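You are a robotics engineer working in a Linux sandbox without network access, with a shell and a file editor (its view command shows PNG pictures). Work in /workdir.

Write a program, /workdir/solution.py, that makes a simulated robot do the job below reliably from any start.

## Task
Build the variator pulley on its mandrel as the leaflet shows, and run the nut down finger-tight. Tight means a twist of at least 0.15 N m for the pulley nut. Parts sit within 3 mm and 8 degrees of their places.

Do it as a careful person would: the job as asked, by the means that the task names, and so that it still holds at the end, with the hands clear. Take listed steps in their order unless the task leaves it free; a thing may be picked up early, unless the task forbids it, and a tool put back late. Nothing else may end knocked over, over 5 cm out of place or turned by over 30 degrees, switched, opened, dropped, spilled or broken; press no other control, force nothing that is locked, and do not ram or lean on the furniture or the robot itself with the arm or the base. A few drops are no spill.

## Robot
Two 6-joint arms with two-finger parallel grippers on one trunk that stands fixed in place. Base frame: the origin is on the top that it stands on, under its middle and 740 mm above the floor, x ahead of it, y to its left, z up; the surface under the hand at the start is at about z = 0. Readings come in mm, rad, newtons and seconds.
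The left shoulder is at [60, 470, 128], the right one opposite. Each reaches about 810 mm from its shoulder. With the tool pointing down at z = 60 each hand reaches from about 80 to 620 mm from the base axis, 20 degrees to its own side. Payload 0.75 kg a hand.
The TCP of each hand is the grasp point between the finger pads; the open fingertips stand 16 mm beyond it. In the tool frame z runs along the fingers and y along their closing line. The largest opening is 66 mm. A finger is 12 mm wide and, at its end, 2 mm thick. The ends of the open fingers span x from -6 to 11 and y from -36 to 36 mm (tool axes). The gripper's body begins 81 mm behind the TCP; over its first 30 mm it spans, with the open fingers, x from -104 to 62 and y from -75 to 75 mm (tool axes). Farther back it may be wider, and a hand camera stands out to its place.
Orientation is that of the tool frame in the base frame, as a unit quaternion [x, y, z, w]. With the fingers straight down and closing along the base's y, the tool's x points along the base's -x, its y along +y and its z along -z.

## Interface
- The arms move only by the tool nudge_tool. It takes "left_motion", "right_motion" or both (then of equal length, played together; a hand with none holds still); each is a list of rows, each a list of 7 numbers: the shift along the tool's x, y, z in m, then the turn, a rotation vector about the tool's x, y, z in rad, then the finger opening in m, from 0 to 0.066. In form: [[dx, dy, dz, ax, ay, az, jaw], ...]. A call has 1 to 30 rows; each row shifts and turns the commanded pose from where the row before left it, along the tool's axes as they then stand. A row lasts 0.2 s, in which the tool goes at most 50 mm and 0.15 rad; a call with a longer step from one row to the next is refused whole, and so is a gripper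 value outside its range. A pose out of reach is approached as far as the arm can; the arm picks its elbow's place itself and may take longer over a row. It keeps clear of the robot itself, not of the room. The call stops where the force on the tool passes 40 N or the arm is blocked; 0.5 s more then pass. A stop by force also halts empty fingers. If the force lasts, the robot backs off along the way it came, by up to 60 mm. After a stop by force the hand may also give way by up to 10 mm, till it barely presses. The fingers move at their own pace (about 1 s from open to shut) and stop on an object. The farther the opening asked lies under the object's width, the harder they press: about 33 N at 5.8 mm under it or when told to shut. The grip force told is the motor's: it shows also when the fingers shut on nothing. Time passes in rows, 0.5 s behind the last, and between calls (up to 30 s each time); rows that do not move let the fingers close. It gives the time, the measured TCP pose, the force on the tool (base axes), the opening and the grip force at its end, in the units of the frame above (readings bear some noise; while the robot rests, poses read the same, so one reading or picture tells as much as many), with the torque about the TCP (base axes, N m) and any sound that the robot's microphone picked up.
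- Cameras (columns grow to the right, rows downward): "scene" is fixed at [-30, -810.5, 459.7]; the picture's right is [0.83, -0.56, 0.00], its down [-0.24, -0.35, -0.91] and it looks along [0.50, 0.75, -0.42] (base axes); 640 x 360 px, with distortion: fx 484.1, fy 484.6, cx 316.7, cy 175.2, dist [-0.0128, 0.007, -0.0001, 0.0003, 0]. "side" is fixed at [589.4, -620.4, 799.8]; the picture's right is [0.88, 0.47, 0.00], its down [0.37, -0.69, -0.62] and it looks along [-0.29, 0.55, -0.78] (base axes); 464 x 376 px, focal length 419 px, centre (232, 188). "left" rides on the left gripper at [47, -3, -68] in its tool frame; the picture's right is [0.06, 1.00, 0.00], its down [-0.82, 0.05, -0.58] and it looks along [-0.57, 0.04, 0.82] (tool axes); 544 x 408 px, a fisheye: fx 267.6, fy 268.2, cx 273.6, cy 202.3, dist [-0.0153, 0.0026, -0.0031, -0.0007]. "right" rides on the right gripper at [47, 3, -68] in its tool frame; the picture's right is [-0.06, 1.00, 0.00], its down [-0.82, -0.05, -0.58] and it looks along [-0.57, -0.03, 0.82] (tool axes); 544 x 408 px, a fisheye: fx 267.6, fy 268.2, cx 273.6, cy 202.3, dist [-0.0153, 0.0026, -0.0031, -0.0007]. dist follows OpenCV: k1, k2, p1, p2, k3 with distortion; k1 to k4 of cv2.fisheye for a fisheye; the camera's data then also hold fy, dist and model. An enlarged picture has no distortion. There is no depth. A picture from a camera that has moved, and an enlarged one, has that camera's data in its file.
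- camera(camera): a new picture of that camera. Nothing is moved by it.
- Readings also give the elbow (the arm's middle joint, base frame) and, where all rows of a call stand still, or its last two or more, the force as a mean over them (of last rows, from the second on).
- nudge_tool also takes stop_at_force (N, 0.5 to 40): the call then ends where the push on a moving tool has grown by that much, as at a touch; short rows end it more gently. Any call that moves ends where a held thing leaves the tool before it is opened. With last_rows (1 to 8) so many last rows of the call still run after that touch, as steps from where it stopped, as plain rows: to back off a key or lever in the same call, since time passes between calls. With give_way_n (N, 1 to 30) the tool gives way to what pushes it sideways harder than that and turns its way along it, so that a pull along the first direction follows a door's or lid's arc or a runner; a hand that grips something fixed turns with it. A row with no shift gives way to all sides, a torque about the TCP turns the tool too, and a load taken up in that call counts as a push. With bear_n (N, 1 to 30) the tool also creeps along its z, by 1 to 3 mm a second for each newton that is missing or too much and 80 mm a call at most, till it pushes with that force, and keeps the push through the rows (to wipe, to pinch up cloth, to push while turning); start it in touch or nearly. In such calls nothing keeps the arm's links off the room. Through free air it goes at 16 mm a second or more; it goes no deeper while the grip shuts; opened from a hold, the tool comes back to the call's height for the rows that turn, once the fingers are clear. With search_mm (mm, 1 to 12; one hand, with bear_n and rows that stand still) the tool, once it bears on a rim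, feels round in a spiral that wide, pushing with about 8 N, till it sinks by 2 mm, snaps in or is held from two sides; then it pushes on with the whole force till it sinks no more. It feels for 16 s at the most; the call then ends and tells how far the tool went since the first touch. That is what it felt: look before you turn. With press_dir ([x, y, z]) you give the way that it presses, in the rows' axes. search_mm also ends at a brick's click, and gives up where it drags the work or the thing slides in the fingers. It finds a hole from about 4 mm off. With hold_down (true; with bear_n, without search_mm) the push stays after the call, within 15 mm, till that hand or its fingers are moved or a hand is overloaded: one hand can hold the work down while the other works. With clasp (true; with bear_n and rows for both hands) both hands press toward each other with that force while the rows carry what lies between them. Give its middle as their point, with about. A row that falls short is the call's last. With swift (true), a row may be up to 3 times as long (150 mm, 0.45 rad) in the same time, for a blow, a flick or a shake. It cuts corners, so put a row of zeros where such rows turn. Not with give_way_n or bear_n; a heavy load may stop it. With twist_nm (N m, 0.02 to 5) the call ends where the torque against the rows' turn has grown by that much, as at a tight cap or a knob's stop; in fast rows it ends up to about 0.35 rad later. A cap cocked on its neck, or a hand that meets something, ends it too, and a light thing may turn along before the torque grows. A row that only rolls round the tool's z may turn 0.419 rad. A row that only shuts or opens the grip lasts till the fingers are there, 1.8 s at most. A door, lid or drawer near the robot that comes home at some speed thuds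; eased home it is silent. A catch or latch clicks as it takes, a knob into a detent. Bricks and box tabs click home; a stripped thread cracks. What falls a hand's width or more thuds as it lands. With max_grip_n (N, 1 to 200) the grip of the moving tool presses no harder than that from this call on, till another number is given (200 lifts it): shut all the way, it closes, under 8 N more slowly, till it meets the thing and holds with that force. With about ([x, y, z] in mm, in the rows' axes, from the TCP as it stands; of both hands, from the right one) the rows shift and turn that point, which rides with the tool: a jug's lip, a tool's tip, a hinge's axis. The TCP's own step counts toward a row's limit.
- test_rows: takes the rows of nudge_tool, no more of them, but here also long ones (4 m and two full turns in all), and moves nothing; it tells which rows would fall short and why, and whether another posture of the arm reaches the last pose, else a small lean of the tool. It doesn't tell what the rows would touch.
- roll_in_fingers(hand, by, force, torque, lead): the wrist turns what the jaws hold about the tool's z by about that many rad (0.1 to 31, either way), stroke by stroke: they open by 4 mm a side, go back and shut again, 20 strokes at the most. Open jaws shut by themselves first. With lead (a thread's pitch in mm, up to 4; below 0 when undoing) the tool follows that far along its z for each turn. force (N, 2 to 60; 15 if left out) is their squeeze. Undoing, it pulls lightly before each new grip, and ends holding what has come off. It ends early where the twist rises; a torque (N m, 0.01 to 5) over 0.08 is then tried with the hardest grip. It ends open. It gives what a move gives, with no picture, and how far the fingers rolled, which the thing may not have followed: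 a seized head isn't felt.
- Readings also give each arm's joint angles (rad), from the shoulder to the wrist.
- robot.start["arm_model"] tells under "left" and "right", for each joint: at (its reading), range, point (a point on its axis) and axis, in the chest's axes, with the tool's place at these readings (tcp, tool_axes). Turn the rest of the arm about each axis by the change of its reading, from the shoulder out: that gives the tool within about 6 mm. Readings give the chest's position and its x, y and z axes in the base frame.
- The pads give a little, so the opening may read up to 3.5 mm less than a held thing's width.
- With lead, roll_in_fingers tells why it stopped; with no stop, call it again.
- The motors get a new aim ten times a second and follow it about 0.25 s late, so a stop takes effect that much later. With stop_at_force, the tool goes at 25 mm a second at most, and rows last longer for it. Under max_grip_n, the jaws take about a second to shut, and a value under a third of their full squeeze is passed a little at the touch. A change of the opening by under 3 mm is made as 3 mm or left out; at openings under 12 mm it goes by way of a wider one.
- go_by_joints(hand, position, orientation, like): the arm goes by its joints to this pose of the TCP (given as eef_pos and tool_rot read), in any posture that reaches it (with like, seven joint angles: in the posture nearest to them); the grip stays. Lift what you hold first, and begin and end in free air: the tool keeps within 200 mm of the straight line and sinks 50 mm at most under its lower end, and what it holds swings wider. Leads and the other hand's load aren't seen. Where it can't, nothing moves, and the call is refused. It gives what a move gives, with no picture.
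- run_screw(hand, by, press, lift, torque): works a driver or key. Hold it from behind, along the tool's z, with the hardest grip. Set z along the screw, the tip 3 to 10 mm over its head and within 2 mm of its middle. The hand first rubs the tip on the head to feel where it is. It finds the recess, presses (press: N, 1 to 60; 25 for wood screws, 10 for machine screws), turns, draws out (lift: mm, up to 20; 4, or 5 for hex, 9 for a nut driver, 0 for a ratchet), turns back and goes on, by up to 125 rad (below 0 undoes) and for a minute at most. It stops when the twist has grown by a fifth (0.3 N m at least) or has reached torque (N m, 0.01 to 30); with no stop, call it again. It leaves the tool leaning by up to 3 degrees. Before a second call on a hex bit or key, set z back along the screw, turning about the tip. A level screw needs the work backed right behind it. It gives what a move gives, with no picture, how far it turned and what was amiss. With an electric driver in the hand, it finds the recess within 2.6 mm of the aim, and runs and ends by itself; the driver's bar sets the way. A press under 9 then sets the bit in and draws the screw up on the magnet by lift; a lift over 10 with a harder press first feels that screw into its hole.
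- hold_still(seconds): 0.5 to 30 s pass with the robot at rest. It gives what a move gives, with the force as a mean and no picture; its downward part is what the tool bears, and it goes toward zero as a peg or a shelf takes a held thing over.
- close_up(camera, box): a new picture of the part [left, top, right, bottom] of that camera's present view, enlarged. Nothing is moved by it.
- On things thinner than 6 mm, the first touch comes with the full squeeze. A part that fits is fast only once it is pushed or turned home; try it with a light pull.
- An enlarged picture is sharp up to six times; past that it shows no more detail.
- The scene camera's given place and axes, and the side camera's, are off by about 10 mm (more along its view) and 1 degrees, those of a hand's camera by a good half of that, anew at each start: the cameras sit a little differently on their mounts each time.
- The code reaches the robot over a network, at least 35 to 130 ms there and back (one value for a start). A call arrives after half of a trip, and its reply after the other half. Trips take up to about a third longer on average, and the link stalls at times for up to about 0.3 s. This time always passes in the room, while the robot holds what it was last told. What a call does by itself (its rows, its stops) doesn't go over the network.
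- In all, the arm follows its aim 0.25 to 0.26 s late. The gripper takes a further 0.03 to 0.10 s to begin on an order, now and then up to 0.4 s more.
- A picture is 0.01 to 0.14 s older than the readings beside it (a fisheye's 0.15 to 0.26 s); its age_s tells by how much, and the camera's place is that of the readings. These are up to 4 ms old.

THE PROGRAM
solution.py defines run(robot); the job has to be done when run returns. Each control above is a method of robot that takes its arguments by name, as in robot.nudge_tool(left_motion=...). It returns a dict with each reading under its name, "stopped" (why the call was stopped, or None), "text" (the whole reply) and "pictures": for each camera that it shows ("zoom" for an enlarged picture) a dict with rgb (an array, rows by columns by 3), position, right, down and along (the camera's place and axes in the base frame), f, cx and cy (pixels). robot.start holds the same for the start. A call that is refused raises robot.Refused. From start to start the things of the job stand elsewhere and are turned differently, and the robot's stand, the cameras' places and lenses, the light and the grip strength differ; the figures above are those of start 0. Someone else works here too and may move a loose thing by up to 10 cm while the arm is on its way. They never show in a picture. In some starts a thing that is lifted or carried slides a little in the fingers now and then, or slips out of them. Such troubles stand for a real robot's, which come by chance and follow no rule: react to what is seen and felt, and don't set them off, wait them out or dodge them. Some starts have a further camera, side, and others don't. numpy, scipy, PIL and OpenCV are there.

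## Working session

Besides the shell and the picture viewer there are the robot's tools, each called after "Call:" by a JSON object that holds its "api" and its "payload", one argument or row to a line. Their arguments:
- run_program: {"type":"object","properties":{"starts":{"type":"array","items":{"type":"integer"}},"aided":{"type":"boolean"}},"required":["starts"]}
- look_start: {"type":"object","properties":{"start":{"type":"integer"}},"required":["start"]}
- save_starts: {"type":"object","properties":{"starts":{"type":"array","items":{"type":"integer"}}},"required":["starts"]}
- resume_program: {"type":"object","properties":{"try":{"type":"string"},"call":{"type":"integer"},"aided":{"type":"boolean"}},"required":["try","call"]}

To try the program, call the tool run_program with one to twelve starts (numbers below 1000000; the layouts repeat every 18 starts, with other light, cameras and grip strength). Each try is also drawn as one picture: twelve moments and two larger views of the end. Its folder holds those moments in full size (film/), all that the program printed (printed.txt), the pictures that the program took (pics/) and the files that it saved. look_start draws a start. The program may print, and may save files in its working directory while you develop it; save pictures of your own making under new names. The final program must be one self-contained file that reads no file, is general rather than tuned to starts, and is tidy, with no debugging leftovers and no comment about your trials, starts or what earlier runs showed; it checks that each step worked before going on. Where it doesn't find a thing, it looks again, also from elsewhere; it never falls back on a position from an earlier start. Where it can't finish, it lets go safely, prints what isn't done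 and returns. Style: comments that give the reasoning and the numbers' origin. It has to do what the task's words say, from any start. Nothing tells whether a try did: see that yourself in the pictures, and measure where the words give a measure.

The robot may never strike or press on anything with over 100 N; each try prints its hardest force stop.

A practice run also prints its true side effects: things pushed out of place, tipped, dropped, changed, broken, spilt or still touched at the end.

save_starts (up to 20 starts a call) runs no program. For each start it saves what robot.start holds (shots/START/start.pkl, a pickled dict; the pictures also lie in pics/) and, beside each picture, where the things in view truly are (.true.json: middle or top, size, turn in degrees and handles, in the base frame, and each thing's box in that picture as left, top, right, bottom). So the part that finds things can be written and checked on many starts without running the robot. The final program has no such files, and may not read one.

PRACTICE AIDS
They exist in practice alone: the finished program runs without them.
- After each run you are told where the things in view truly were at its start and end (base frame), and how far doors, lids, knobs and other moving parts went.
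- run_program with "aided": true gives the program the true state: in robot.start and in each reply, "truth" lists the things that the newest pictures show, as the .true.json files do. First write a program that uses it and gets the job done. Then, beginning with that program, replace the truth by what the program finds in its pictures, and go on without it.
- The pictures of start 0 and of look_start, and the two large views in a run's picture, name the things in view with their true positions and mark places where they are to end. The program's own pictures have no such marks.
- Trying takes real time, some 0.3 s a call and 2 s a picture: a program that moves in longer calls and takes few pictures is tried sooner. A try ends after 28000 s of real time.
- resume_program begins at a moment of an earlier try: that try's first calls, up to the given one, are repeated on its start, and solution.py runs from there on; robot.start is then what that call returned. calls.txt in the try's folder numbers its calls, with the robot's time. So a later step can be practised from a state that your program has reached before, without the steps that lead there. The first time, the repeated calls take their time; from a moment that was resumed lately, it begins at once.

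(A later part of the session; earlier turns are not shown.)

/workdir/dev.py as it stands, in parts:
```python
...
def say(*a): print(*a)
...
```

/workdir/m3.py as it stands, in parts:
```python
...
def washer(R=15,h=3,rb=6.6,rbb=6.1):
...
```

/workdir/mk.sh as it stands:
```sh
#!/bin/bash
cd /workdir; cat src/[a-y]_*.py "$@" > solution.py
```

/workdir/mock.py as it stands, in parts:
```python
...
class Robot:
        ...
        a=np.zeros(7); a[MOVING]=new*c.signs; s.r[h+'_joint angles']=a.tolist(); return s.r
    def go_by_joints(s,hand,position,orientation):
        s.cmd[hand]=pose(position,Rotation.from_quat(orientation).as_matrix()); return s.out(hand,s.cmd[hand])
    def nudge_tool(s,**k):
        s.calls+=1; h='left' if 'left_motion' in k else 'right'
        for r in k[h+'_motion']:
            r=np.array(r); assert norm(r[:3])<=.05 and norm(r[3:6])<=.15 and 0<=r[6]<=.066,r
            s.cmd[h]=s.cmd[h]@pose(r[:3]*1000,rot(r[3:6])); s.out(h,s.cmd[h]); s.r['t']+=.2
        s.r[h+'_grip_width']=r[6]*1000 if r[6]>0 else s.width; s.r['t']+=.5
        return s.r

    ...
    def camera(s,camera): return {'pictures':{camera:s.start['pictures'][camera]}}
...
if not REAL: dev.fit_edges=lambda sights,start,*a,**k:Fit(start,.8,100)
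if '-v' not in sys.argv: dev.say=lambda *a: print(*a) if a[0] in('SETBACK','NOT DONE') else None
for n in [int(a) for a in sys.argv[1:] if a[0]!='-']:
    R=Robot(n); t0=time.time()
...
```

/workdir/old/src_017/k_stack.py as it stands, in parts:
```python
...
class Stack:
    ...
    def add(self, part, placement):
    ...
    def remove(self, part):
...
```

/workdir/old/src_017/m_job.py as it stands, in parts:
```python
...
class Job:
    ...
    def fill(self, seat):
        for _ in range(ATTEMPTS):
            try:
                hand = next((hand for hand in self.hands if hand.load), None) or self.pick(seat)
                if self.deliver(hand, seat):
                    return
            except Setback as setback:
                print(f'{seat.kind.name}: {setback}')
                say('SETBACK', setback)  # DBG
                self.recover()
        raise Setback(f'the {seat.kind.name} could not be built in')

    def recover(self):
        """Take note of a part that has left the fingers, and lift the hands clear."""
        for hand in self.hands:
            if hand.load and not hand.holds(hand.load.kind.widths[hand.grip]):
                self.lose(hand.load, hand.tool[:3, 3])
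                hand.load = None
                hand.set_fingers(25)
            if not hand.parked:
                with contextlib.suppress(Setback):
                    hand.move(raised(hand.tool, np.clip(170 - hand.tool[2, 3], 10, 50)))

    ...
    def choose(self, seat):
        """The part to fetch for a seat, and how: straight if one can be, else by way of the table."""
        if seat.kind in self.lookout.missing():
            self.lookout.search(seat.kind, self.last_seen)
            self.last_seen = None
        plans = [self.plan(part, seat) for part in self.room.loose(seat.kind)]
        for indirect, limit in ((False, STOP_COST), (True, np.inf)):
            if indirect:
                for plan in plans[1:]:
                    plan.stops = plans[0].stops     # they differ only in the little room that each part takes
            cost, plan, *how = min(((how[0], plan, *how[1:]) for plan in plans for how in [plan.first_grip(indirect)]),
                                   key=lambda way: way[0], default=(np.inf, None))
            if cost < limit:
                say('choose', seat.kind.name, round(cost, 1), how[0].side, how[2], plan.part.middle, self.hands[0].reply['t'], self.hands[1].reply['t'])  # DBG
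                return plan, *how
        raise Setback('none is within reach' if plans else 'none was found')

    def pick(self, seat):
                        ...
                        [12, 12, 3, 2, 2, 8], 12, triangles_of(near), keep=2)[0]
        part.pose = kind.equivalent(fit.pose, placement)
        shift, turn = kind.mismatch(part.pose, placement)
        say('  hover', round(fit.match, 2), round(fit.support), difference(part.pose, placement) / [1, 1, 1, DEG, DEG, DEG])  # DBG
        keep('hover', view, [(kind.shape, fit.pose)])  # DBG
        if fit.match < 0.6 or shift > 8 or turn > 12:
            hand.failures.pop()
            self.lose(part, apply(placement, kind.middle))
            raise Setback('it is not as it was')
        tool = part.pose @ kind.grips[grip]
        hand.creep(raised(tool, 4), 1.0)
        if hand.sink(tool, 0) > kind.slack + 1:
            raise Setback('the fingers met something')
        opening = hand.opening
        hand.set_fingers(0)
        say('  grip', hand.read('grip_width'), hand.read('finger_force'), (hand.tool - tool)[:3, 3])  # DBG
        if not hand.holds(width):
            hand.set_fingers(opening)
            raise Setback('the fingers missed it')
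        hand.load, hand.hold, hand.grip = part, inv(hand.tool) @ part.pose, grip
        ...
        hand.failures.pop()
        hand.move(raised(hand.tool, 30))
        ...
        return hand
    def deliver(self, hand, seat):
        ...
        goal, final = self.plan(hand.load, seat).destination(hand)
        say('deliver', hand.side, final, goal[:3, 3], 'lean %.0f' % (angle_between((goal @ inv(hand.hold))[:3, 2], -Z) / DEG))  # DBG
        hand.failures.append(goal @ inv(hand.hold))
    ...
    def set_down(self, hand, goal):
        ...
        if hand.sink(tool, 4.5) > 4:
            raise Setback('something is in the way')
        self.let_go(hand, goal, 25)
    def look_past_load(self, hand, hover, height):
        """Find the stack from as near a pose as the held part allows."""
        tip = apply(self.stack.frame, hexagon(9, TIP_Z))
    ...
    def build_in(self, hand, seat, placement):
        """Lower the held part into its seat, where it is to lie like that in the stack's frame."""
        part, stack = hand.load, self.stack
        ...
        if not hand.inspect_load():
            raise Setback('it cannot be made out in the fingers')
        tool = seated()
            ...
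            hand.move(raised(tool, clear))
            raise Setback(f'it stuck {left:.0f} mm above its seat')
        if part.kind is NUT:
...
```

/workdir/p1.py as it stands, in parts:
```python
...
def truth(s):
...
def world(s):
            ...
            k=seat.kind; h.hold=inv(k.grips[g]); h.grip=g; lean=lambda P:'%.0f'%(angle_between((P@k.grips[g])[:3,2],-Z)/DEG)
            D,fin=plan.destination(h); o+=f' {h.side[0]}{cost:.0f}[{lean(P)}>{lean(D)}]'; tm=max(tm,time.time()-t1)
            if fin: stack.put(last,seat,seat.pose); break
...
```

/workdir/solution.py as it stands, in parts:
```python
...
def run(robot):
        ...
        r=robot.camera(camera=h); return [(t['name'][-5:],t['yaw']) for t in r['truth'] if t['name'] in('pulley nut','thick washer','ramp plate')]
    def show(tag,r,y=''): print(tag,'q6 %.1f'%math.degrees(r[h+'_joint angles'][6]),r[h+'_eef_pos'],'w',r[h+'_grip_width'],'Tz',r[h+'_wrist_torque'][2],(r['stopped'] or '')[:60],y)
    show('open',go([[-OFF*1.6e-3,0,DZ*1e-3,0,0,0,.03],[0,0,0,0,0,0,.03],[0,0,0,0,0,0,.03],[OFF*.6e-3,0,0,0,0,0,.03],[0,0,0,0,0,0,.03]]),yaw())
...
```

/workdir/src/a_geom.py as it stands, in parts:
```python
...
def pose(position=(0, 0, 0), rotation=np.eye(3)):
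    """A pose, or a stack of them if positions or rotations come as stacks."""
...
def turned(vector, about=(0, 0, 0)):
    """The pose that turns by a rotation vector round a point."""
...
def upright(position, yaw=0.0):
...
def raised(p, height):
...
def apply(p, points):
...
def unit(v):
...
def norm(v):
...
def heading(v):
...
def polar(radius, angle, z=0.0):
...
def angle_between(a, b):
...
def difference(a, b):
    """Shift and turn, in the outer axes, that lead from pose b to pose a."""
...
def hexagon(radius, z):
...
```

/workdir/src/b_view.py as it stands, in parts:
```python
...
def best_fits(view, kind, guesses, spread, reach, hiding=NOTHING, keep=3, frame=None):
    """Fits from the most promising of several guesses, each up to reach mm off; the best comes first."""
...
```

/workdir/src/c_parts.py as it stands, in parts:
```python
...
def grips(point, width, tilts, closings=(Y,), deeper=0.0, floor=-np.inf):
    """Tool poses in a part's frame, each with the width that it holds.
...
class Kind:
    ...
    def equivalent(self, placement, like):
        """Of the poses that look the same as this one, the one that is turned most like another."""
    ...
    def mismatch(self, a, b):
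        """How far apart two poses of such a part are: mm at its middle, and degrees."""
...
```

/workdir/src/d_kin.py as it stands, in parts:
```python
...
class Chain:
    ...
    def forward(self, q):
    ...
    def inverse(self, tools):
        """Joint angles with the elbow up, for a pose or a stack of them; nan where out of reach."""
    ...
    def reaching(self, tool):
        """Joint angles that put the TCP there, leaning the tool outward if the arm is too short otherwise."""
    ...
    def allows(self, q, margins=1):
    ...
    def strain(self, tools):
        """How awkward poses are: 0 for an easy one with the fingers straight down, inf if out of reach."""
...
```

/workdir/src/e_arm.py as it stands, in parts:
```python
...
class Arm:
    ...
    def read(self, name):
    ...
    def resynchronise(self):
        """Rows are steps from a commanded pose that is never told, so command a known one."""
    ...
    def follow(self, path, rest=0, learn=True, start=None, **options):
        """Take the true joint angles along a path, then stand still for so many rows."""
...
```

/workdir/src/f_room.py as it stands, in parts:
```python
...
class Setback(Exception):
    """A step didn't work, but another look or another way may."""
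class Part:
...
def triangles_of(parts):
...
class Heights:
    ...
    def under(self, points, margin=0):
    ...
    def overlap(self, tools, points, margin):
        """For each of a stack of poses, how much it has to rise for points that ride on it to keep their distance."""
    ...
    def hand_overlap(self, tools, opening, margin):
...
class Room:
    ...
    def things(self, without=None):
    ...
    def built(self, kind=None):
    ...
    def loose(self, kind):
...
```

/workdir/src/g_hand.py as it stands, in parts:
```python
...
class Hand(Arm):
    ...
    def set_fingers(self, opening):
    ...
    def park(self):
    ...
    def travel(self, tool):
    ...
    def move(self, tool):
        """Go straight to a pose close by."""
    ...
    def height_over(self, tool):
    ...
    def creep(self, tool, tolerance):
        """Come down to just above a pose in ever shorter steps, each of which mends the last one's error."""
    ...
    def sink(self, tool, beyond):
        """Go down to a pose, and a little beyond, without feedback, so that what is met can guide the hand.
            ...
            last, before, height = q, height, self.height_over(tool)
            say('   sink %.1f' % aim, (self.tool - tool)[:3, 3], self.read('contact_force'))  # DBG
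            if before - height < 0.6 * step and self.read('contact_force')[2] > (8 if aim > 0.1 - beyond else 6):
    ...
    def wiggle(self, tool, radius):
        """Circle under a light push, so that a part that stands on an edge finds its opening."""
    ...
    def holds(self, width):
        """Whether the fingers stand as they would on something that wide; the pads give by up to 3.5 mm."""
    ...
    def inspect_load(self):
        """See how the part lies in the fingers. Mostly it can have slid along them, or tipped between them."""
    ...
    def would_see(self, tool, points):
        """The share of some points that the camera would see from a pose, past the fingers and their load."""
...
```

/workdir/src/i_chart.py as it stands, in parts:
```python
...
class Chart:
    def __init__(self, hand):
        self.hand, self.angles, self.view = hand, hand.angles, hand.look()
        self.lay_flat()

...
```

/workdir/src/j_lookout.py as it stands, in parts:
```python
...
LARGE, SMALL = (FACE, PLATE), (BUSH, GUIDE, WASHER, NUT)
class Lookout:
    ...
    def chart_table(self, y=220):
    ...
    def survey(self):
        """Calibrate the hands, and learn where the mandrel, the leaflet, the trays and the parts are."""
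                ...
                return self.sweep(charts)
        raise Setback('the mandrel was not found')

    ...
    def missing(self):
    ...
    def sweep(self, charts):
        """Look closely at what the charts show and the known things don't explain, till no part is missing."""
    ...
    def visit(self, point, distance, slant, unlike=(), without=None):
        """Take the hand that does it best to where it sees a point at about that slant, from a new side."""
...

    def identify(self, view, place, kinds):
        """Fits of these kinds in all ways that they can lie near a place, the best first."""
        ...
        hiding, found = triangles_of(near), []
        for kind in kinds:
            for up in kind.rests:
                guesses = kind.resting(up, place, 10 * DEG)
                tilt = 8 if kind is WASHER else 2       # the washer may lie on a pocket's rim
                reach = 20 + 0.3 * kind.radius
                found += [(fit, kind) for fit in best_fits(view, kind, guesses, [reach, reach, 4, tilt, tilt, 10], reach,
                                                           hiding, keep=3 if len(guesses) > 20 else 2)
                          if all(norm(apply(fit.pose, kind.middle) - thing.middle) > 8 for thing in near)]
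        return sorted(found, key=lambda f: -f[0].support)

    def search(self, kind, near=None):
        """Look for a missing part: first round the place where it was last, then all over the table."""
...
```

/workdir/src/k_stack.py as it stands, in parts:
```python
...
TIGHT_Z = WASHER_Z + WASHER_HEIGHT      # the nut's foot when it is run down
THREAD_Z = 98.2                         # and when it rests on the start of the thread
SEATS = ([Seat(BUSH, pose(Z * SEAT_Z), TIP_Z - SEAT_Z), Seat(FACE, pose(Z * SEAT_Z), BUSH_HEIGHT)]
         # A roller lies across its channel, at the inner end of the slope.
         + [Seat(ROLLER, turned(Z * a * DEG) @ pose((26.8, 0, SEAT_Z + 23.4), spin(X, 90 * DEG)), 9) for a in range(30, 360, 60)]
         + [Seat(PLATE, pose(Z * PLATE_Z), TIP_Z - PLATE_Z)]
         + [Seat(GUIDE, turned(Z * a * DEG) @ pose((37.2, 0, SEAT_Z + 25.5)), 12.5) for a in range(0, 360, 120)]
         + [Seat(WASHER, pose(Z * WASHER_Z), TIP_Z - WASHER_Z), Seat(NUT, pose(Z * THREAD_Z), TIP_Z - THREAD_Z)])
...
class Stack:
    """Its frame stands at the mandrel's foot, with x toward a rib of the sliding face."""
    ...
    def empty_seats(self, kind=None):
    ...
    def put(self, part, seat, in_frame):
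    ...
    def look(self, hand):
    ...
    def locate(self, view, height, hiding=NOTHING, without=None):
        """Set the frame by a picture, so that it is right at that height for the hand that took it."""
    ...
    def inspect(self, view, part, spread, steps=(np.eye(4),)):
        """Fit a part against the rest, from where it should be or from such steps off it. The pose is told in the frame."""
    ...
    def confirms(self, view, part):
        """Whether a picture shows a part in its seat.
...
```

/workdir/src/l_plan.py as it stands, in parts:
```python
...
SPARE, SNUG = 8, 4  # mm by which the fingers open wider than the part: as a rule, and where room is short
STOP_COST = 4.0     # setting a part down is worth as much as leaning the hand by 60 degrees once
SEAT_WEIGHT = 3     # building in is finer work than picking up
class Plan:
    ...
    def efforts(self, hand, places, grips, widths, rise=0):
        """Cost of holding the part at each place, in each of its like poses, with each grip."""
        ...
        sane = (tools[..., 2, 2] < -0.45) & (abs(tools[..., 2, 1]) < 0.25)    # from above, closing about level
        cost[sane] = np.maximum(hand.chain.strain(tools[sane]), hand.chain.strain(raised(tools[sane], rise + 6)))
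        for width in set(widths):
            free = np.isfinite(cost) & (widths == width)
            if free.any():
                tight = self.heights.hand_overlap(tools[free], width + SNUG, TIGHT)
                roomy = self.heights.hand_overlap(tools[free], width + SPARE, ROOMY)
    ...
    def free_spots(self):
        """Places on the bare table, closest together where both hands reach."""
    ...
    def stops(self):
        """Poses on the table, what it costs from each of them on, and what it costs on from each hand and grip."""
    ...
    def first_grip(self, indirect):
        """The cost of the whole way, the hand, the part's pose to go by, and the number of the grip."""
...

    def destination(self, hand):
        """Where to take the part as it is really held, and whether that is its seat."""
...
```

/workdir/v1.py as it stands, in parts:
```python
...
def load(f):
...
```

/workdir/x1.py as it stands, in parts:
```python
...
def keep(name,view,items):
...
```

```bash
cd /workdir && cat > src/m_nut.py <<'EOF'


# --------------------------------------------------------------------------
# Running the nut down, in strokes of the hand's last joint.
# --------------------------------------------------------------------------

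PITCH = 1.25            # of the M12 fine thread
STROKE = 240 * DEG      # four flats; it fits the joint's range wherever the flats stand
SEATED_TWIST = 0.12     # N m that end a fast stroke; the twist rises by as much again before the hand stands
TIGHT_TWIST = 0.27      # N m over the joint's friction: well above the 0.15 asked, as it is read to about 0.05
LEAST_TWIST = 0.18      # will do where a weak grip is pried open before that
LOOSE_GRIP = 30         # mm; the fingers pass the nut's corners by 4 mm a side


class NutRunner:
    def __init__(self, hands, stack):
        self.hands, self.stack = hands, stack
        self.hand = self.tool = None
        self.frictions = [0.05]     # the torque that is read at the end of free strokes
        self.stage, self.twist = self.run_down, 0.0

    @property
    def nut(self):
        return self.stack.room.built(NUT)[0]

    @property
    def gap(self):
        """Between the nut and the washer."""
        return self.nut.in_frame[2, 3] - TIGHT_Z

    def measure(self, hand):
        """See how high the nut stands and where its flats are."""
        steps = [upright(Z * z, a * DEG) for z in (0, -2, 2) for a in (0, -20, 20)]
        fit = self.stack.inspect(self.stack.look(hand), self.nut, [0.4, 0.4, 3, 1, 1, 15], steps)
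        say('  NUT', round(fit.match, 2), round(fit.support), round(self.gap, 2), fit.pose[:3, 3] - Z * TIGHT_Z, difference(fit.pose, self.nut.in_frame)[3:] / DEG)  # DBG
        if fit.match < 0.55:
            raise Setback('it cannot be made out')
        self.stack.put(self.nut, self.nut.seat, upright(Z * fit.pose[2, 3], heading(fit.pose[:, 0])))

    def on_flats(self, hand, roll):
        """The tool's pose on the pair of flats for which the last joint is nearest to that angle."""
        return min(self.nut.pose @ NUT.symmetries @ NUT.grips[0],
                   key=lambda tool: abs(hand.chain.reaching(tool)[ROLL] - roll))

    @contextlib.contextmanager
    def gripped(self, roll):
        """Hold the nut, with the last joint near that angle, and let go of it whatever happens."""
        hand = self.hand = min(self.hands, key=lambda hand: (hand.chain.strain(raised(self.on_flats(hand, 0), 10)),
                                                             norm(self.nut.middle - hand.chain.shoulder)))
        hand.opening = LOOSE_GRIP
        hand.travel(raised(self.on_flats(hand, roll), 26))
        self.measure(hand)
        tool = self.on_flats(hand, roll)
        hand.creep(raised(tool, 4), 0.8)
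        if hand.sink(tool, 0) > 3:
            raise Setback('the fingers met something')
        try:
            hand.set_fingers(0)
            say('  nut grip', hand.read('grip_width'), hand.read('finger_force'), (hand.tool - tool)[:3, 3])  # DBG
            if not hand.holds(NUT.widths[0]):
                raise Setback('the fingers missed it')
            self.tool, before = raised(tool, hand.height_over(tool)), hand.q[ROLL]
            yield hand
            angle = hand.q[ROLL] - before
            drop = min(PITCH * angle / (2 * math.pi), max(self.gap, 0))
            self.stack.put(self.nut, self.nut.seat, self.nut.in_frame @ upright(-Z * drop, -angle))
        finally:
            stopped = hand.reply['stopped']
            hand.set_fingers(LOOSE_GRIP)
            if stopped:
                hand.resynchronise()

    def turn(self, angles, push=0, **options):
        """Take the hand along the thread, clockwise by these angles from where it took hold."""
        path = [raised(turned(-Z * a, self.nut.middle) @ self.tool, -push - PITCH * a / (2 * math.pi)) for a in angles]
        free = self.hand.follow([self.hand.chain.reaching(tool) for tool in path], learn=False, **options)
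        say('  turn', round(angles[-1] / DEG), round(difference(self.tool, self.hand.tool)[5] / DEG), (self.hand.reply['stopped'] or '')[:70], (self.hand.tool - path[-1])[:3, 3], self.hand.read('grip_width'), self.hand.read('contact_force'), self.hand.read('wrist_torque'))  # DBG
        return free

    def run_down(self):
        """One fast stroke; at half the speed when the nut is about to seat. A push of 3 mm, some 5 N, starts the thread."""
        with self.gripped(-STROKE / 2) as hand:
            stroke = STROKE if self.gap > 1.2 else STROKE / 2
            if self.turn(np.linspace(0, stroke, 31)[1:], 3 * (self.gap > THREAD_Z - TIGHT_Z - 1.5), twist_nm=SEATED_TWIST):
                self.frictions.append(hand.read('wrist_torque')[2])
            else:
                self.stage = self.tighten

    def tighten(self):
        """Turn on in small steps till the twist is there, or till the flats begin to pry the fingers open."""
        with self.gripped(-STROKE / 4) as hand:
            width, friction, twists = hand.read('grip_width'), np.clip(np.median(self.frictions), 0, 0.15), [0, 0]
            for angle in np.arange(4, 90, 4) * DEG:
                if not self.turn([angle], rest=3):
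                    break
                twists.append(hand.read('wrist_torque')[2] - friction)
                if np.mean(twists[-2:]) > TIGHT_TWIST or hand.read('grip_width') > width + 0.5:
                    break
        self.twist = np.convolve(twists, [0.5, 0.5]).max()
        say('  TWIST', round(self.twist, 2), friction, round(self.gap, 2))  # DBG
        if self.twist > LEAST_TWIST:
            self.stage = self.back_off if self.gap > 1.5 else None
        elif self.twist < SEATED_TWIST:
            self.stage = self.run_down

    def back_off(self):
        """The nut binds before it is down: undo a stroke, to start afresh."""
        with self.gripped(STROKE / 2):
            self.turn(np.linspace(0, -STROKE, 31)[1:], twist_nm=2 * TIGHT_TWIST)
        self.stage = self.run_down
EOF
cat > src/n_job.py <<'EOF'


# --------------------------------------------------------------------------
# The job.
# --------------------------------------------------------------------------

ATTEMPTS = 16       # at one seat; setting a part down on the way, and looking for it, count as one each
STROKES = 36        # at the nut, which needs about a dozen


class GivenUp(Exception):
    """Nothing is left to try."""


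class Job:
    def __init__(self, robot):
        self.hands = [Hand(robot, 'left'), Hand(robot, 'right')]
        self.room = Room([hand.chain for hand in self.hands])
        for hand, other in zip(self.hands, self.hands[::-1]):
            hand.room, hand.other = self.room, other
        self.lookout, self.stack = Lookout(self.hands, self.room), None
        self.last_seen = None       # where a part went missing
        self.misses = 0             # how often the part in the hand has failed to go in

    def run(self):
        self.lookout.survey()
        self.stack = Stack(self.room)
        say('survey', self.hands[0].reply['t'], [(p.kind.name, p.middle) for p in self.room.parts], self.room.mandrel.pose[:3, 3], [h.chain.offsets / DEG for h in self.hands])  # DBG
        runner, attempts = NutRunner(self.hands, self.stack), collections.Counter()
        while runner.stage:
            seat = next(iter(self.stack.empty_seats()), None)
            attempts[seat] += 1
            if attempts[seat] > (ATTEMPTS if seat else STROKES):
                raise GivenUp(f'the {seat.kind.name} could not be built in' if seat else 'the nut could not be tightened')
            try:
                if seat:
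                    self.advance(seat)
                else:
                    runner.stage()
            except Setback as setback:
                print(f'{(seat.kind if seat else NUT).name}: {setback}')
                say('SETBACK', setback)  # DBG
                self.recover()
        print(f'The pulley is built, and the nut is down and tight with about {runner.twist:.2f} N m.')
        say('DONE', round(runner.twist, 2), round(runner.gap, 2))  # DBG

    def advance(self, seat):
        """Do the next thing that a seat needs."""
        hand = next((hand for hand in self.hands if hand.load), None)
        if hand:
            self.deliver(hand, seat)
        elif self.last_seen is not None or not self.room.loose(seat.kind):
            self.search(seat.kind)
        else:
            self.deliver(self.pick(seat), seat)

    def recover(self):
        """Take note of a part that has left the fingers, and lift the hands clear."""
        for hand in self.hands:
            if not hand.parked:
                hand.resynchronise()
                if hand.load:
                    hand.set_fingers(0)
                    if not hand.holds(hand.load.kind.widths[hand.grip]):
                        self.abandon(hand)
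                with contextlib.suppress(Setback):
                    hand.move(raised(hand.tool, np.clip(170 - hand.tool[2, 3], 10, 50)))

    def withdraw(self):
        """Put down what is still held, and take the hands away from the work."""
        for hand in sorted(self.hands, key=lambda hand: not hand.load):
            for _ in range(4):
                try:
                    if hand.load:
                        self.set_down(hand, self.plan(hand.load, SEATS[0]).any_stop(hand))
                    hand.park()
                    break
                except Setback:
                    self.recover()

    def lose(self, part, place):
        self.room.parts.remove(part)
        self.last_seen = place

    def abandon(self, hand):
        """Open the hand, and count its part as missing."""
        self.lose(hand.load, hand.tool[:3, 3])
        hand.set_fingers(hand.load.kind.widths[hand.grip] + SPARE)
        hand.load = None

    def search(self, kind):
        """Look for a missing part: first round the place where it was last, then everywhere."""
        near, self.last_seen = self.last_seen, None
        say('search', kind.name, near)  # DBG
        if near is not None:
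            if norm((near - self.stack.middle)[:2]) < 70:
                self.search_stack(kind)
            self.lookout.search_round(kind, near)
        for y in (220, 140, 320):
            if kind in self.lookout.missing() and not self.room.loose(kind):
                self.lookout.sweep(self.lookout.chart_table(y))
                self.search_stack(kind)
        if kind in self.lookout.missing() and not self.room.loose(kind):
            raise GivenUp(f'no {kind.name} was found')

    def search_stack(self, kind):
        """A part that is lost over the pulley may have fallen into a seat, or lie on top."""
        stack, sides = self.stack, []
        for slant in (10, 35):
            if kind in self.lookout.missing():
                with contextlib.suppress(Setback):
                    view = stack.look(self.lookout.visit(stack.middle, 190, slant, sides))
                    sides.append(unit(stack.middle - view.eye))
                    if not stack.adopt(view, kind):
                        self.lookout.find_on(view, kind, stack.perches(kind))

    def plan(self, part, seat):
        return Plan(self.hands, self.room, part, self.stack.frame @ seat.pose, seat.entry)

    def choose(self, seat):
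        """The part to fetch for a seat, and how: straight if one can be, else by way of the table."""
        parts = self.room.loose(seat.kind)
        in_the_way = [part for part in parts if norm((part.middle - self.stack.middle)[:2]) < 56]
        plans = [self.plan(part, seat) for part in in_the_way or parts]
        for indirect, limit in ((False, STOP_COST), (True, np.inf)):
            if indirect:
                for plan in plans[1:]:
                    plan.stops = plans[0].stops     # they differ only in the little room that each part takes
            cost, plan, *how = min(((how[0], plan, *how[1:]) for plan in plans for how in [plan.first_grip(indirect)]),
                                   key=lambda way: way[0])
            if cost < limit:
                say('choose', seat.kind.name, round(cost, 1), how[0].side, how[2], plan.part.middle, max(h.reply['t'] for h in self.hands))  # DBG
                return plan, *how
        self.lose(plan.part, plan.part.middle)      # perhaps it doesn't lie as it seemed to
        raise Setback('no grip on it is within reach')

    def pick(self, seat):
        plan, hand, placement, grip = self.choose(seat)
        part, kind, width = plan.part, plan.kind, plan.kind.widths[grip]
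        tool = placement @ kind.grips[grip]
        roomy = plan.heights.hand_overlap(tool[None], width + SPARE, TIGHT)[0] <= kind.slack
        hand.opening = opening = width + (SPARE if roomy else SNUG)
        hand.failures.append(tool)      # until it has worked
        hand.travel(raised(tool, HOVER + kind.radius))
        view = hand.look(part.middle, kind.radius + 14)
        near = [thing for thing in self.room.things(part) if norm(thing.middle - part.middle) < thing.kind.radius + 70]
        fit = best_fits(view, kind, [turned(Z * a * DEG, part.middle) @ placement for a in (0, -8, 8)],
                        [12, 12, 3, 2, 2, 8], 12, triangles_of(near), keep=2)[0]
        part.pose = kind.equivalent(fit.pose, placement)
        shift, turn = kind.mismatch(part.pose, placement)
        say('  hover', round(fit.match, 2), round(fit.support), difference(part.pose, placement) / [1, 1, 1, DEG, DEG, DEG])  # DBG
        keep('hover', view, [(kind.shape, fit.pose)])  # DBG
        if fit.match < 0.6 or shift > 8 or turn > 12:
            hand.failures.pop()
            self.lose(part, apply(placement, kind.middle))
            raise Setback('it is not as it was')
        tool = part.pose @ kind.grips[grip]
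        hand.creep(raised(tool, 4), 1.0)
        if hand.sink(tool, 0) > (1.8 if kind is WASHER else 3):      # about half of what the fingers would get hold of
            raise Setback('the fingers met something')
        hand.set_fingers(0)
        say('  grip', hand.read('grip_width'), hand.read('finger_force'), (hand.tool - tool)[:3, 3])  # DBG
        if not hand.holds(width):
            hand.set_fingers(opening)
            raise Setback('the fingers missed it')
        hand.load, hand.hold, hand.grip, self.misses = part, inv(hand.tool) @ part.pose, grip, 0
        hand.hold[1, 3] = inv(kind.grips[grip])[1, 3]       # the fingers centre it between them
        try:
            hand.move(raised(hand.tool, 30))
        except Setback:     # it has slipped out, or the fingers have caught what it lies on
            self.abandon(hand)
            raise
        hand.failures.pop()
        hand.inspect_load()
        return hand

    def deliver(self, hand, seat):
        """Take the held part to its seat, or to the table if it needs another grip."""
        goal, final = self.plan(hand.load, seat).destination(hand, regrip=self.misses >= 2)
        say('deliver', hand.side, final, goal[:3, 3], 'lean %.0f' % (angle_between((goal @ inv(hand.hold))[:3, 2], -Z) / DEG))  # DBG
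        hand.failures.append(goal @ inv(hand.hold))
        self.misses += 1
        if final:
            self.build_in(hand, seat, inv(self.stack.frame) @ goal)
        else:
            self.set_down(hand, goal)
        hand.failures.pop()

    def let_go(self, hand, placement, rise):
        part, hand.load = hand.load, None
        part.pose = placement
        hand.set_fingers(part.kind.widths[hand.grip] + SNUG + 1)
        hand.move(raised(hand.tool, rise))

    def set_down(self, hand, goal):
        hand.travel(raised(goal @ inv(hand.hold), HOVER))
        if hand.inspect_load():
            tool = goal @ inv(hand.hold)
            hand.creep(raised(tool, 3), 1.5)
            if hand.sink(tool, 4.5) > 4:
                raise Setback('something is in the way')
            self.let_go(hand, goal, HOVER)
        else:       # however it lies in the fingers, it is safe to let go of once it touches
            hand.sink(goal @ inv(hand.hold), 15)
            self.abandon(hand)
            hand.move(raised(hand.tool, 2 * HOVER))

    def look_past_load(self, hand, hover, height):
        """Find the stack from as near a pose as the held part allows."""
        tip = apply(self.stack.frame, hexagon(9, TIP_Z))
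        back, aside = unit(np.cross(Z, hover[:3, 1])), unit(hover[:3, 1] * (1, 1, 0))
        shifts = [back * b + aside * a for b in (0, -12, 12, -24, 24) for a in (0, -40, 40, -70, 70, -100, 100)]
        tools = pose(np.array(shifts)) @ hover
        free = hand.chain.allows(np.array([hand.chain.reaching(tool) for tool in tools]), 2)
        heights = self.room.heights(hand.load)
        free &= heights.hand_overlap(tools, hand.read('grip_width'), 2 * ROOMY) <= 0
        free &= heights.overlap(tools, apply(hand.hold, hand.load.kind.corners), 2 * ROOMY) <= 0
        cost = [norm(shift) - 150 * hand.would_see(hand.chain.forward(hand.chain.reaching(tool)), tip) + 300 * (not ok)
                for shift, tool, ok in zip(shifts, tools, free)]
        hand.travel(tools[np.argmin(cost)])
        self.stack.locate(self.stack.look(hand), height, apply(hand.tool @ hand.hold, hand.load.kind.shape.triangles))

    def build_in(self, hand, seat, placement):
        """Lower the held part into its seat, where it is to lie like that in the stack's frame."""
        part, stack = hand.load, self.stack
        foot = apply(placement, part.kind.corners)[:, 2].min()
        clear = TIP_Z + 16 - foot

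        def seated():
            return stack.frame @ placement @ inv(hand.hold)

        self.look_past_load(hand, raised(seated(), clear), foot + seat.entry)
        hand.move(raised(seated(), clear))
        if not hand.inspect_load():
            raise Setback('it cannot be made out in the fingers')
        tool = seated()
        hand.creep(raised(tool, seat.entry + 2), 0.5)
        left = hand.sink(tool, 3)
        for radius in (1.2, 2.0, 2.0):
            if left > 2.2:
                hand.wiggle(tool, radius)
                left = hand.sink(tool, 3)
        if left > 2.2:
            hand.move(raised(tool, clear))
            raise Setback(f'it stuck {left:.0f} mm above its seat')
        self.let_go(hand, stack.frame @ placement, max(TIP_Z + 30 - hand.tool[2, 3], 30))
        stack.put(part, seat, placement)
        self.verify(hand, part)

    def verify(self, hand, part):
        """See that a part is in its seat: from where the hand is, and if that isn't clear, from two other sides."""
        sides = []
        for attempt in range(3):
            with contextlib.suppress(Setback):
                if attempt:
                    hand = self.lookout.visit(part.middle, 170, 25, sides)
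                sides.append(unit(part.middle - hand.camera[:3, 3]))
                if self.stack.confirms(self.stack.look(hand), part):
                    return
        self.lose(part, part.middle)
        raise Setback('it is not in its seat')


def run(robot):
    job = Job(robot)
    try:
        job.run()
    except (GivenUp, Setback, robot.Refused) as reason:
        left = collections.Counter(seat.kind.name for seat in (job.stack.empty_seats() if job.stack else SEATS))
        print(f'Not done: {reason}. Still to do:', *(f'{n} x {name},' for name, n in left.items()), 'tightening the nut.')
        say('NOT DONE', reason)  # DBG
    job.withdraw()
EOF
python - <<'EOF'
def sub(f,a,b,n=1):
    s=open(f).read(); assert s.count(a)>=1,(f,a); open(f,'w').write(s.replace(a,b,n))
f='src/l_plan.py'
sub(f,"STOP_COST = 4.0 ","HOVER = 25          # mm above a part, or above its place, at which the hand stops to look\nSTOP_COST = 4.0 ")
sub(f,"""        cost[sane] = np.maximum(hand.chain.strain(tools[sane]), hand.chain.strain(raised(tools[sane], rise + 6)))
""","""        cost[sane] = np.maximum(hand.chain.strain(tools[sane]), hand.chain.strain(raised(tools[sane], rise + 6)))
        # Higher up the hand may lean where the arm is too short, but no joint may come to its end.
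        hover = hand.chain.inverse(raised(tools[sane], max(rise + 20, HOVER + self.kind.radius)))
        cost[sane] += np.where(hand.chain.allows(hover) | np.isnan(hover[:, ELBOW]), 0, np.inf)
""")
s=open(f).read()
a=s.index("    def destination(")
s=s[:a]+'''    def as_held(self, hand, places, rise=0):
        """Cost of taking the part, as it is really held, to each place in each of its like poses."""
        return self.efforts(hand, places, inv(hand.hold)[None], self.kind.widths[[hand.grip]], rise)[..., 0]

    def best_stop(self, hand, values):
        """The cost and the pose of the best place to set the held part down, given the cost on from each."""
        places = self.stops[0]
        cost = self.as_held(hand, places) + np.reshape(values, (-1, 1))
        if cost.min(initial=np.inf) == np.inf:
            return np.inf, None
        stop, same = np.unravel_index(cost.argmin(), cost.shape)
        return cost.min(), places[stop] @ self.kind.symmetries[same]

    def any_stop(self, hand):
        """Somewhere to put the held part; if nothing better offers, as it hangs, on the nearest free spot."""
        cost, place = self.best_stop(hand, 0)
        if cost < np.inf:
            return place
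        place = hand.tool @ hand.hold
        spot = min(self.free_spots(), key=lambda spot: norm(spot - place[:3, 3]))
        corners = apply(place, self.kind.corners)
        return pose(spot - np.r_[corners[:, :2].mean(axis=0), corners[:, 2].min()]) @ place

    def destination(self, hand, regrip):
        """Where to take the held part, and whether that is its seat."""
        cost = SEAT_WEIGHT * self.as_held(hand, self.seat[None], self.entry)[0]
        if regrip or hand.grip >= self.kind.final:
            cost += np.inf
        if cost.min() > STOP_COST:
            by_stop, place = self.best_stop(hand, self.stops[1])
            if by_stop < cost.min():
                return place, False
        if cost.min() == np.inf:
            return self.any_stop(hand), False
        return self.seat @ self.kind.symmetries[cost.argmin()], True
'''
open(f,'w').write(s)

f='src/k_stack.py'
s=open(f).read()
s+='''
    def adopt(self, view, kind):
        """Take in a missing part if a picture shows it in an empty seat."""
        for seat in self.empty_seats(kind):
            part = Part(kind, self.frame @ seat.pose)
            self.put(part, seat, seat.pose)
            self.room.parts.append(part)
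            with contextlib.suppress(Setback):
                if self.confirms(view, part):
                    return True
            self.room.parts.remove(part)
        return False

    def perches(self, kind):
        """Where a part may have come to rest on the pulley: caught on the post, or lying on top."""
        ring = apply(self.frame, [polar(33, a * DEG) for a in range(30, 360, 60)])
        seat = self.empty_seats(kind)[0]
        foot = seat.pose[2, 3]
        on_post = [] if kind in (ROLLER, GUIDE) else apply(self.frame, Z * np.arange(foot, foot + seat.entry + 4, 8)[:, None])
        return [*on_post, *(ring + Z * self.room.heights().under(ring)[:, None])]
'''
open(f,'w').write(s)

f='src/j_lookout.py'
s=open(f).read()
a=s.index("    def search(self")
s=s[:a]+'''    def find_on(self, view, kind, places):
        """Find a part at one of some places off the table, where it may lie aslant."""
        found = [fit for place in places for fit, _ in self.identify(view, place, [kind], tilt=12)[:1]]
        say('find_on', [(round(fit.match, 2), round(fit.support)) for fit in found])  # DBG
        best = max(found, key=lambda fit: fit.support, default=None)
        if best and best.match > 0.65 and best.support > 50:
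            keep('find_on', view, [(kind.shape, best.pose)])  # DBG
            self.room.add(Part(kind, best.pose))

    def search_round(self, kind, place):
        """Chart the table round a place from high above, twice if need be, to find a missing part."""
        sides = []
        for _ in range(2):
            if kind in self.missing():
                with contextlib.suppress(Setback):
                    hand = self.visit(place * (1, 1, 0), 300, 5, sides)
                    sides.append(unit(place - hand.camera[:3, 3]))
                    self.sweep([Chart(hand)])
'''
s=s.replace("def identify(self, view, place, kinds):","def identify(self, view, place, kinds, tilt=2):")
s=s.replace("""                tilt = 8 if kind is WASHER else 2       # the washer may lie on a pocket's rim
""","""                lean = max(tilt, 8 * (kind is WASHER))      # the washer may lie on a pocket's rim
""").replace("[reach, reach, 4, tilt, tilt, 10]","[reach, reach, 4, lean, lean, 10]")
s=s.replace("""if all(norm(apply(fit.pose, kind.middle) - thing.middle) > 8 for thing in near)]""",
"""if all(norm(apply(fit.pose, kind.middle) - thing.middle) > 8 for thing in near if thing.kind in alike)]""")
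s=s.replace("""        for kind in kinds:
            for up in kind.rests:""","""        for kind in kinds:
            alike = SMALL if kind in SMALL and place[2] < 25 else (kind,)       # these could be taken for it
            for up in kind.rests:""")
s=s.replace("raise Setback('the mandrel was not found')","raise Setback('the mandrel was not found')")
open(f,'w').write(s)
sub('src/i_chart.py',"""        self.hand, self.angles, self.view = hand, hand.angles, hand.look()
""","""        if hand.read('grip_width') < FULL_OPENING - 3:
            hand.set_fingers(FULL_OPENING)
        self.hand, self.angles, self.view = hand, hand.angles, hand.look()
""")
sub('p1.py',"plan.destination(h)","plan.destination(h,False)")
sub('mock.py',"def go_by_joints(s,hand,position,orientation):","def go_by_joints(s,hand,position,orientation,like):")
EOF
sed -n '/def identify/,/return sorted/p' src/j_lookout.py; export OMP_NUM_THREADS=1; (time python mock.py 0 1 3 2>&1 | tail -30)
```

```text
    def identify(self, view, place, kinds, tilt=2):
        """Fits of these kinds in all ways that they can lie near a place, the best first."""
        near = [thing for thing in self.room.things() if norm(thing.middle - place) < thing.kind.radius + 90]
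        hiding, found = triangles_of(near), []
        for kind in kinds:
            alike = SMALL if kind in SMALL and place[2] < 25 else (kind,)       # these could be taken for it
            for up in kind.rests:
                guesses = kind.resting(up, place, 10 * DEG)
                lean = max(tilt, 8 * (kind is WASHER))      # the washer may lie on a pocket's rim
                reach = 20 + 0.3 * kind.radius
                found += [(fit, kind) for fit in best_fits(view, kind, guesses, [reach, reach, 4, lean, lean, 10], reach,
                                                           hiding, keep=3 if len(guesses) > 20 else 2)
                          if all(norm(apply(fit.pose, kind.middle) - thing.middle) > 8 for thing in near if thing.kind in alike)]
        return sorted(found, key=lambda f: -f[0].support)
roller: no grip on it is within reach
SETBACK no grip on it is within reach
roller: no grip on it is within reach
SETBACK no grip on it is within reach
roller: no grip on it is within reach
SETBACK no grip on it is within reach
roller: no grip on it is within reach
SETBACK no grip on it is within reach
Not done: the roller could not be built in. Still to do: 6 x roller, 1 x ramp plate, 3 x slide guide, 1 x washer, 1 x nut, tightening the nut.
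NOT DONE the roller could not be built in
1 calls 114 pics 28 t 144 cpu 45
roller: it is not in its seat
SETBACK it is not in its seat
roller: no grip on it is within reach
SETBACK no grip on it is within reach
roller: no grip on it is within reach
SETBACK no grip on it is within reach
roller: no grip on it is within reach
SETBACK no grip on it is within reach
roller: no grip on it is within reach
SETBACK no grip on it is within reach
roller: no grip on it is within reach
SETBACK no grip on it is within reach
roller: no grip on it is within reach
SETBACK no grip on it is within reach
roller: no grip on it is within reach
SETBACK no grip on it is within reach
Not done: the roller could not be built in. Still to do: 6 x roller, 1 x ramp plate, 3 x slide guide, 1 x washer, 1 x nut, tightening the nut.
NOT DONE the roller could not be built in
3 calls 97 pics 25 t 131 cpu 49
real	2m25.379s
user	1m36.719s
sys	0m23.982s
```

```bash
cd /workdir && python - <<'EOF'
def sub(f,a,b,n=1):
    s=open(f).read(); assert s.count(a)>=1,(f,a); open(f,'w').write(s.replace(a,b,n))
f='src/j_lookout.py'
sub(f,"""            alike = SMALL if kind in SMALL and place[2] < 25 else (kind,)       # these could be taken for it
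""","""            taken = [thing.middle for thing in near if thing.kind is kind or thing in self.room.loose(thing.kind)]
""")
sub(f,"if all(norm(apply(fit.pose, kind.middle) - thing.middle) > 8 for thing in near if thing.kind in alike)]","if all(norm(apply(fit.pose, kind.middle) - middle) > 8 for middle in taken)]")
sub('mock.py',"for n in [int(a)","""Stack.confirms=lambda *a: True
def fm(self,hand): pass
NutRunner.measure=fm
_turn=NutRunner.turn
def turn(self,angles,push=0,**o):
    _turn(self,angles,push,**o); self.hand.reply[self.hand.side+'_wrist_torque']=[0,0,.4 if self.gap<.1 else .05]; return self.gap>.1 or 'twist_nm' not in o
NutRunner.turn=turn
for n in [int(a)""")
EOF
export OMP_NUM_THREADS=1; (time python mock.py 0 1 3 2>&1 | tail -30)
```

```text
The pulley is built, and the nut is down and tight with about 0.35 N m.
0 calls 467 pics 76 t 672 cpu 53
slide guide: no grip on it is within reach
SETBACK no grip on it is within reach
The pulley is built, and the nut is down and tight with about 0.35 N m.
1 calls 489 pics 82 t 732 cpu 90
slide guide: no grip on it is within reach
SETBACK no grip on it is within reach
The pulley is built, and the nut is down and tight with about 0.35 N m.
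3 calls 471 pics 76 t 734 cpu 106
real	4m13.118s
user	2m52.976s
sys	0m40.980s
```

```bash
cd /workdir && export OMP_NUM_THREADS=1; ./mk.sh x1.py; (python p1.py 0 1 2 3 4 5 6 7 8 > v/p1.txt 2>&1 &) ; python p1.py 9 10 11 12 13 14 15 16 17 > v/p2.txt 2>&1; sleep 20; cat v/p1.txt v/p2.txt | sed 's/roller: //g' | cut -c1-420
```

```text
0 16s/6 bush: l4[0>0](270,0) r0[0>0]  face: r1[12>12]  r2[0>0]  r3[0>15]  r3[0>15]  r3[0>15]  r2[0>0]  r3[0>15]  plate: l4[0>0](230,0) r0[0>0]  guide: r0[0>0]  guide: r1[10>10]  guide: r1[10>10]  washer: r0[4>4]  nut: r0[0>0]
1 27s/3 bush: l4[0>0](290,20) r0[7>7]  face: r0[6>6]  r2[0>0]  r3[0>15]  r3[0>15]  r3[0>15]  r2[0>0]  r3[0>15]  plate: r2[18>18]  guide: r0[0>0]  guide: r1[10>10]  guide: INF  washer: r0[4>4]  nut: l5[10>10](200,50) r0[8>8]
2 31s/11 bush: l1[14>14]  face: l1[12>12]  l4[30>15]  l6[45>15]  l4[30>15]  l6[45>15]  r7[0>0](230,0) l3[0>15]  r3[0>15]  plate: l1[12>12]  guide: r2[20>20]  guide: r6[10>10](200,-50) l1[10>10]  guide: l0[0>0]  washer: r3[20>20]  nut: l1[8>8]
3 41s/12 bush: l2[21>21]  face: r2[18>18]  r4[0>15]  r5[0>15]  r4[0>15]  r7[0>0](230,0) l3[0>15]  r3[0>15]  r3[0>15]  plate: l2[18>18]  guide: r2[10>10]  guide: r7[10>10](200,-50) l2[20>20]  guide: INF  washer: r1[12>12]  nut: l4[16>16]
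4 6s/1 bush: r0[0>0]  face: l1[12>12]  r2[0>0]  r3[0>15]  r3[0>15]  r3[0>15]  r2[0>0]  r3[15>15]  plate: l1[12>12]  guide: r0[0>0]  guide: r0[0>0]  guide: r1[10>10]  washer: r0[4>4]  nut: r0[8>8]
5 13s/4 bush: l0[7>7]  face: l0[6>6]  l4[30>15]  l5[30>15]  l4[30>15]  l5[45>15]  r4[0>15]  r3[0>15]  plate: l0[6>6]  guide: l1[10>10]  guide: l1[0>0]  guide: r2[20>20]  washer: r2[20>20]  nut: l0[8>8]
6 14s/9 bush: l0[0>0]  face: l0[0>0]  l4[15>15]  l4[15>15]  l3[15>15]  l4[30>15]  l3[30>0]  r3[0>15]  plate: l0[0>0]  guide: l1[10>10]  guide: r5[0>0](270,-20) l0[0>0]  guide: r4[20>20]  washer: r3[20>20]  nut: l1[16>16]
7 35s/8 bush: l0[0>0]  face: l0[0>0]  r3[0>15]  r8[10>10](230,-10) l4[0>15]  r7[15>0](230,-10) l3[0>15]  r7[15>0](230,-10) l3[0>15]  r6[0>0](230,-10) l2[0>0]  r3[0>15]  plate: l0[0>0]  guide: INF  guide: r5[0>0](220,-20) l0[0>0]  guide: INF  washer: r2[20>20]  nut: l0[8>8]
8 10s/3 bush: l4[0>0](290,0) r0[0>0]  face: r1[6>6]  r2[0>0]  r3[0>15]  r3[0>15]  r3[0>15]  r2[0>0]  r3[0>15]  plate: l4[0>0](250,50) r0[6>6]  guide: r0[0>0]  guide: r1[10>10]  guide: r2[20>20]  washer: r0[4>4]  nut: r0[0>0]
9 63s/15 bush: l1[14>14]  face: l1[12>12]  l4[30>15]  l6[45>15]  l4[30>15]  l6[45>15]  l5[45>15]  r3[0>15]  plate: l1[12>12]  guide: l2[20>20]  guide: r5[0>0](200,-50) l1[10>10]  guide: l13[10>10](200,-40) r9[40>50](250,120) l0[0>0]  washer: r7[4>4](200,-50) l1[12>12]  nut: r6[16>16](280,0) l1[8>8]
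10 29s/8 bush: l1[14>14]  face: l0[0>0]  r4[0>15]  r8[10>10](200,-10) l3[0>15]  r7[15>0](200,-10) l3[0>15]  r7[0>0](200,-10) l3[0>15]  r6[0>0](200,-10) l2[0>0]  r3[0>15]  plate: l0[0>0]  guide: l1[0>0]  guide: r4[0>0](220,-20) l0[0>0]  guide: INF  washer: r4[20>20]  nut: l0[8>8]
11 28s/14 bush: r0[7>7]  face: l4[0>0](260,30) r0[6>6]  r2[0>0]  r3[0>15]  r3[0>15]  r3[0>15]  r2[0>0]  r3[0>15]  plate: l4[0>0](220,30) r0[6>6]  guide: r0[0>0]  guide: l5[0>0](200,50) r1[10>10]  guide: r3[20>20]  washer: r2[4>4]  nut: l4[8>8](280,0) r0[8>8]
12 23s/4 bush: l4[28>28]  face: l0[0>0]  r3[0>15]  r5[0>15]  l3[15>15]  l4[30>15]  r3[0>15]  r3[0>15]  plate: l0[0>0]  guide: r2[20>20]  guide: l3[20>20]  guide: INF  washer: r1[12>12]  nut: l0[0>0]
13 20s/12 bush: l2[21>21]  face: l2[18>18]  r2[0>0]  r3[0>15]  r3[0>15]  r3[0>15]  r2[0>0]  r3[0>15]  plate: l2[18>18]  guide: r0[0>0]  guide: r0[0>0]  guide: r5[30>30]  washer: r1[4>4]  nut: r6[30>30](130,-200) r0[0>0]
14 26s/12 bush: r1[14>14]  face: l4[0>0](200,0) r0[6>6]  r2[0>0]  r3[0>15]  r3[0>15]  r3[0>15]  r2[0>0]  r3[0>15]  plate: l4[0>0](200,50) r0[6>6]  guide: r0[0>0]  guide: r11[40>50](300,-110) r1[10>10]  guide: r2[10>10]  washer: r1[4>4]  nut: r0[8>8]
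15 25s/10 bush: l0[0>0]  face: l0[0>0]  l4[15>15]  l4[15>15]  l3[15>15]  l4[30>15]  l3[30>0]  r4[0>15]  plate: l0[0>0]  guide: l0[0>0]  guide: r5[10>10](230,10) l0[0>0]  guide: r4[0>0](230,10) l0[0>0]  washer: r5[4>4](230,10) l0[4>4]  nut: l0[0>0]
16 32s/12 bush: l0[7>7]  face: l0[6>6]  l4[30>15]  l4[30>15]  l4[30>15]  l5[45>15]  l4[30>0]  r3[0>15]  plate: l0[6>6]  guide: r2[10>10]  guide: r6[20>20](180,0) l1[10>10]  guide: r5[30>30]  washer: r2[20>20]  nut: l0[8>8]
17 16s/12 bush: r0[0>0]  face: l2[18>18]  r2[0>0]  r3[0>15]  r3[0>15]  r3[0>15]  r2[0>0]  r3[0>15]  plate: l2[18>18]  guide: r0[0>0]  guide: r3[10>10]  guide: r8[40>40](270,-170) r0[0>0]  washer: r0[4>4]  nut: l2[16>16]
```

```bash
cd /workdir && export OMP_NUM_THREADS=1; cat > p2.py <<'EOF'
from p1 import *
for s in range(18):
    T=truth(s)
    hands,room=world(s)
    print(s,'mandrel',room.mandrel.pose[:2,3],'leaf',room.leaflet.pose[:2,3] if room.leaflet else None,' | '.join('%s %s t%d y%d'%(t['name'].split()[-1],np.int32(t['centre']),t['tilt'],t['yaw']) for t in T if t['name'] in('slide guide',) or (t['name'] not in('roller weight','leaflet') and t['tilt']>3)))
EOF
python p2.py; ls shots | tr '\n' ' '
```

```text
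0 mandrel [ 398. -115.] leaf [ 527.06 -156.35] guide [ 330 -139   20] t0 y106 | guide [ 439 -263   18] t0 y93 | guide [ 309 -392   18] t0 y153
1 mandrel [398. -65.] leaf [ 480.23 -113.3 ] guide [348  52  10] t180 y-111 | guide [ 283 -411   10] t0 y108 | guide [ 131 -215   10] t0 y73
2 mandrel [398.  35.] leaf [512.01  70.32] guide [473 -39  10] t0 y177 | guide [ 209 -155   10] t0 y-106 | guide [282  52  10] t0 y-154
3 mandrel [398.5 -15. ] leaf [505.06   9.35] guide [ 122 -200   10] t0 y-93 | guide [ 494 -238   10] t0 y-108 | guide [469 -87  10] t0 y171
4 mandrel [248. -65.] leaf [393. -97.] guide [ 333 -330   10] t0 y138 | guide [ 144 -128   10] t0 y-39 | guide [ 321 -257   10] t0 y113
5 mandrel [348.  35.] leaf [488.  40.] guide [406 205  10] t0 y-109 | guide [ 513 -269   10] t0 y111 | guide [367 178  10] t0 y55
6 mandrel [299.  85.] leaf [412.53 101.03] guide [323 155  20] t0 y-120 | guide [ 500 -202   10] t0 y-117 | guide [ 225 -195   18] t0 y-88
7 mandrel [248.  85.] leaf [375.01  28.32] guide [106  79  10] t0 y28 | guide [ 346 -212   10] t0 y96 | guide [-45 -60  10] t0 y108
8 mandrel [ 298. -115.] leaf [397.01 -76.68] guide [356  63  10] t0 y114 | guide [206 -35  10] t0 y-58 | guide [ 296 -199   10] t0 y-26
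9 mandrel [400.5  35. ] leaf [531.01   3.68] guide [ 466 -152   10] t0 y33 | guide [421 139   6] t90 y83 | guide [283  51  10] t0 y-62 | washer [ 410 -186   13] t13 y-89
10 mandrel [249.  85.] leaf [388.  90.] guide [ 295 -290   10] t0 y61 | guide [109   5  10] t0 y-174 | guide [336 130  10] t0 y162
11 mandrel [394. -65.] leaf [540.01 -99.32] guide [367  78  10] t0 y-138 | guide [294 109  10] t0 y-81 | guide [272 -55  10] t0 y42 | washer [ 420 -279   12] t11 y-102
12 mandrel [299.  35.] leaf [408. -53.] guide [130  70  10] t0 y46 | guide [367  57   6] t90 y118 | guide [378 -58  10] t0 y-128
13 mandrel [298. -65.] leaf [431.23 -25.7 ] guide [ 383 -166   10] t0 y-148 | guide [ 372 -239   10] t0 y110 | guide [ 492 -277   10] t0 y58 | washer [ 311 -277   12] t10 y-101
14 mandrel [393.5 -65. ] leaf [482.01 -74.68] guide [ 313 -139    6] t90 y-11 | guide [ 311 -398   10] t0 y39 | guide [348  40  10] t0 y-169
15 mandrel [344.  85.] leaf [471.  92.] guide [180 151  10] t0 y161 | guide [ 476 -158   10] t0 y-14 | guide [ 396 -288   10] t0 y-9
16 mandrel [348.5  35. ] leaf [468.23 121.7 ] guide [ 482 -145   10] t0 y16 | guide [ 446 -258   10] t0 y6 | guide [  78 -144   10] t0 y-76
17 mandrel [298. -65.] leaf [436. -84.] guide [137 -65  10] t0 y-20 | guide [  39 -115   10] t0 y-6 | guide [ 373 -357   10] t0 y138
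0 1 10 11 12 13 14 15 16 17 2 3 4 5 6 7 8 9 
```

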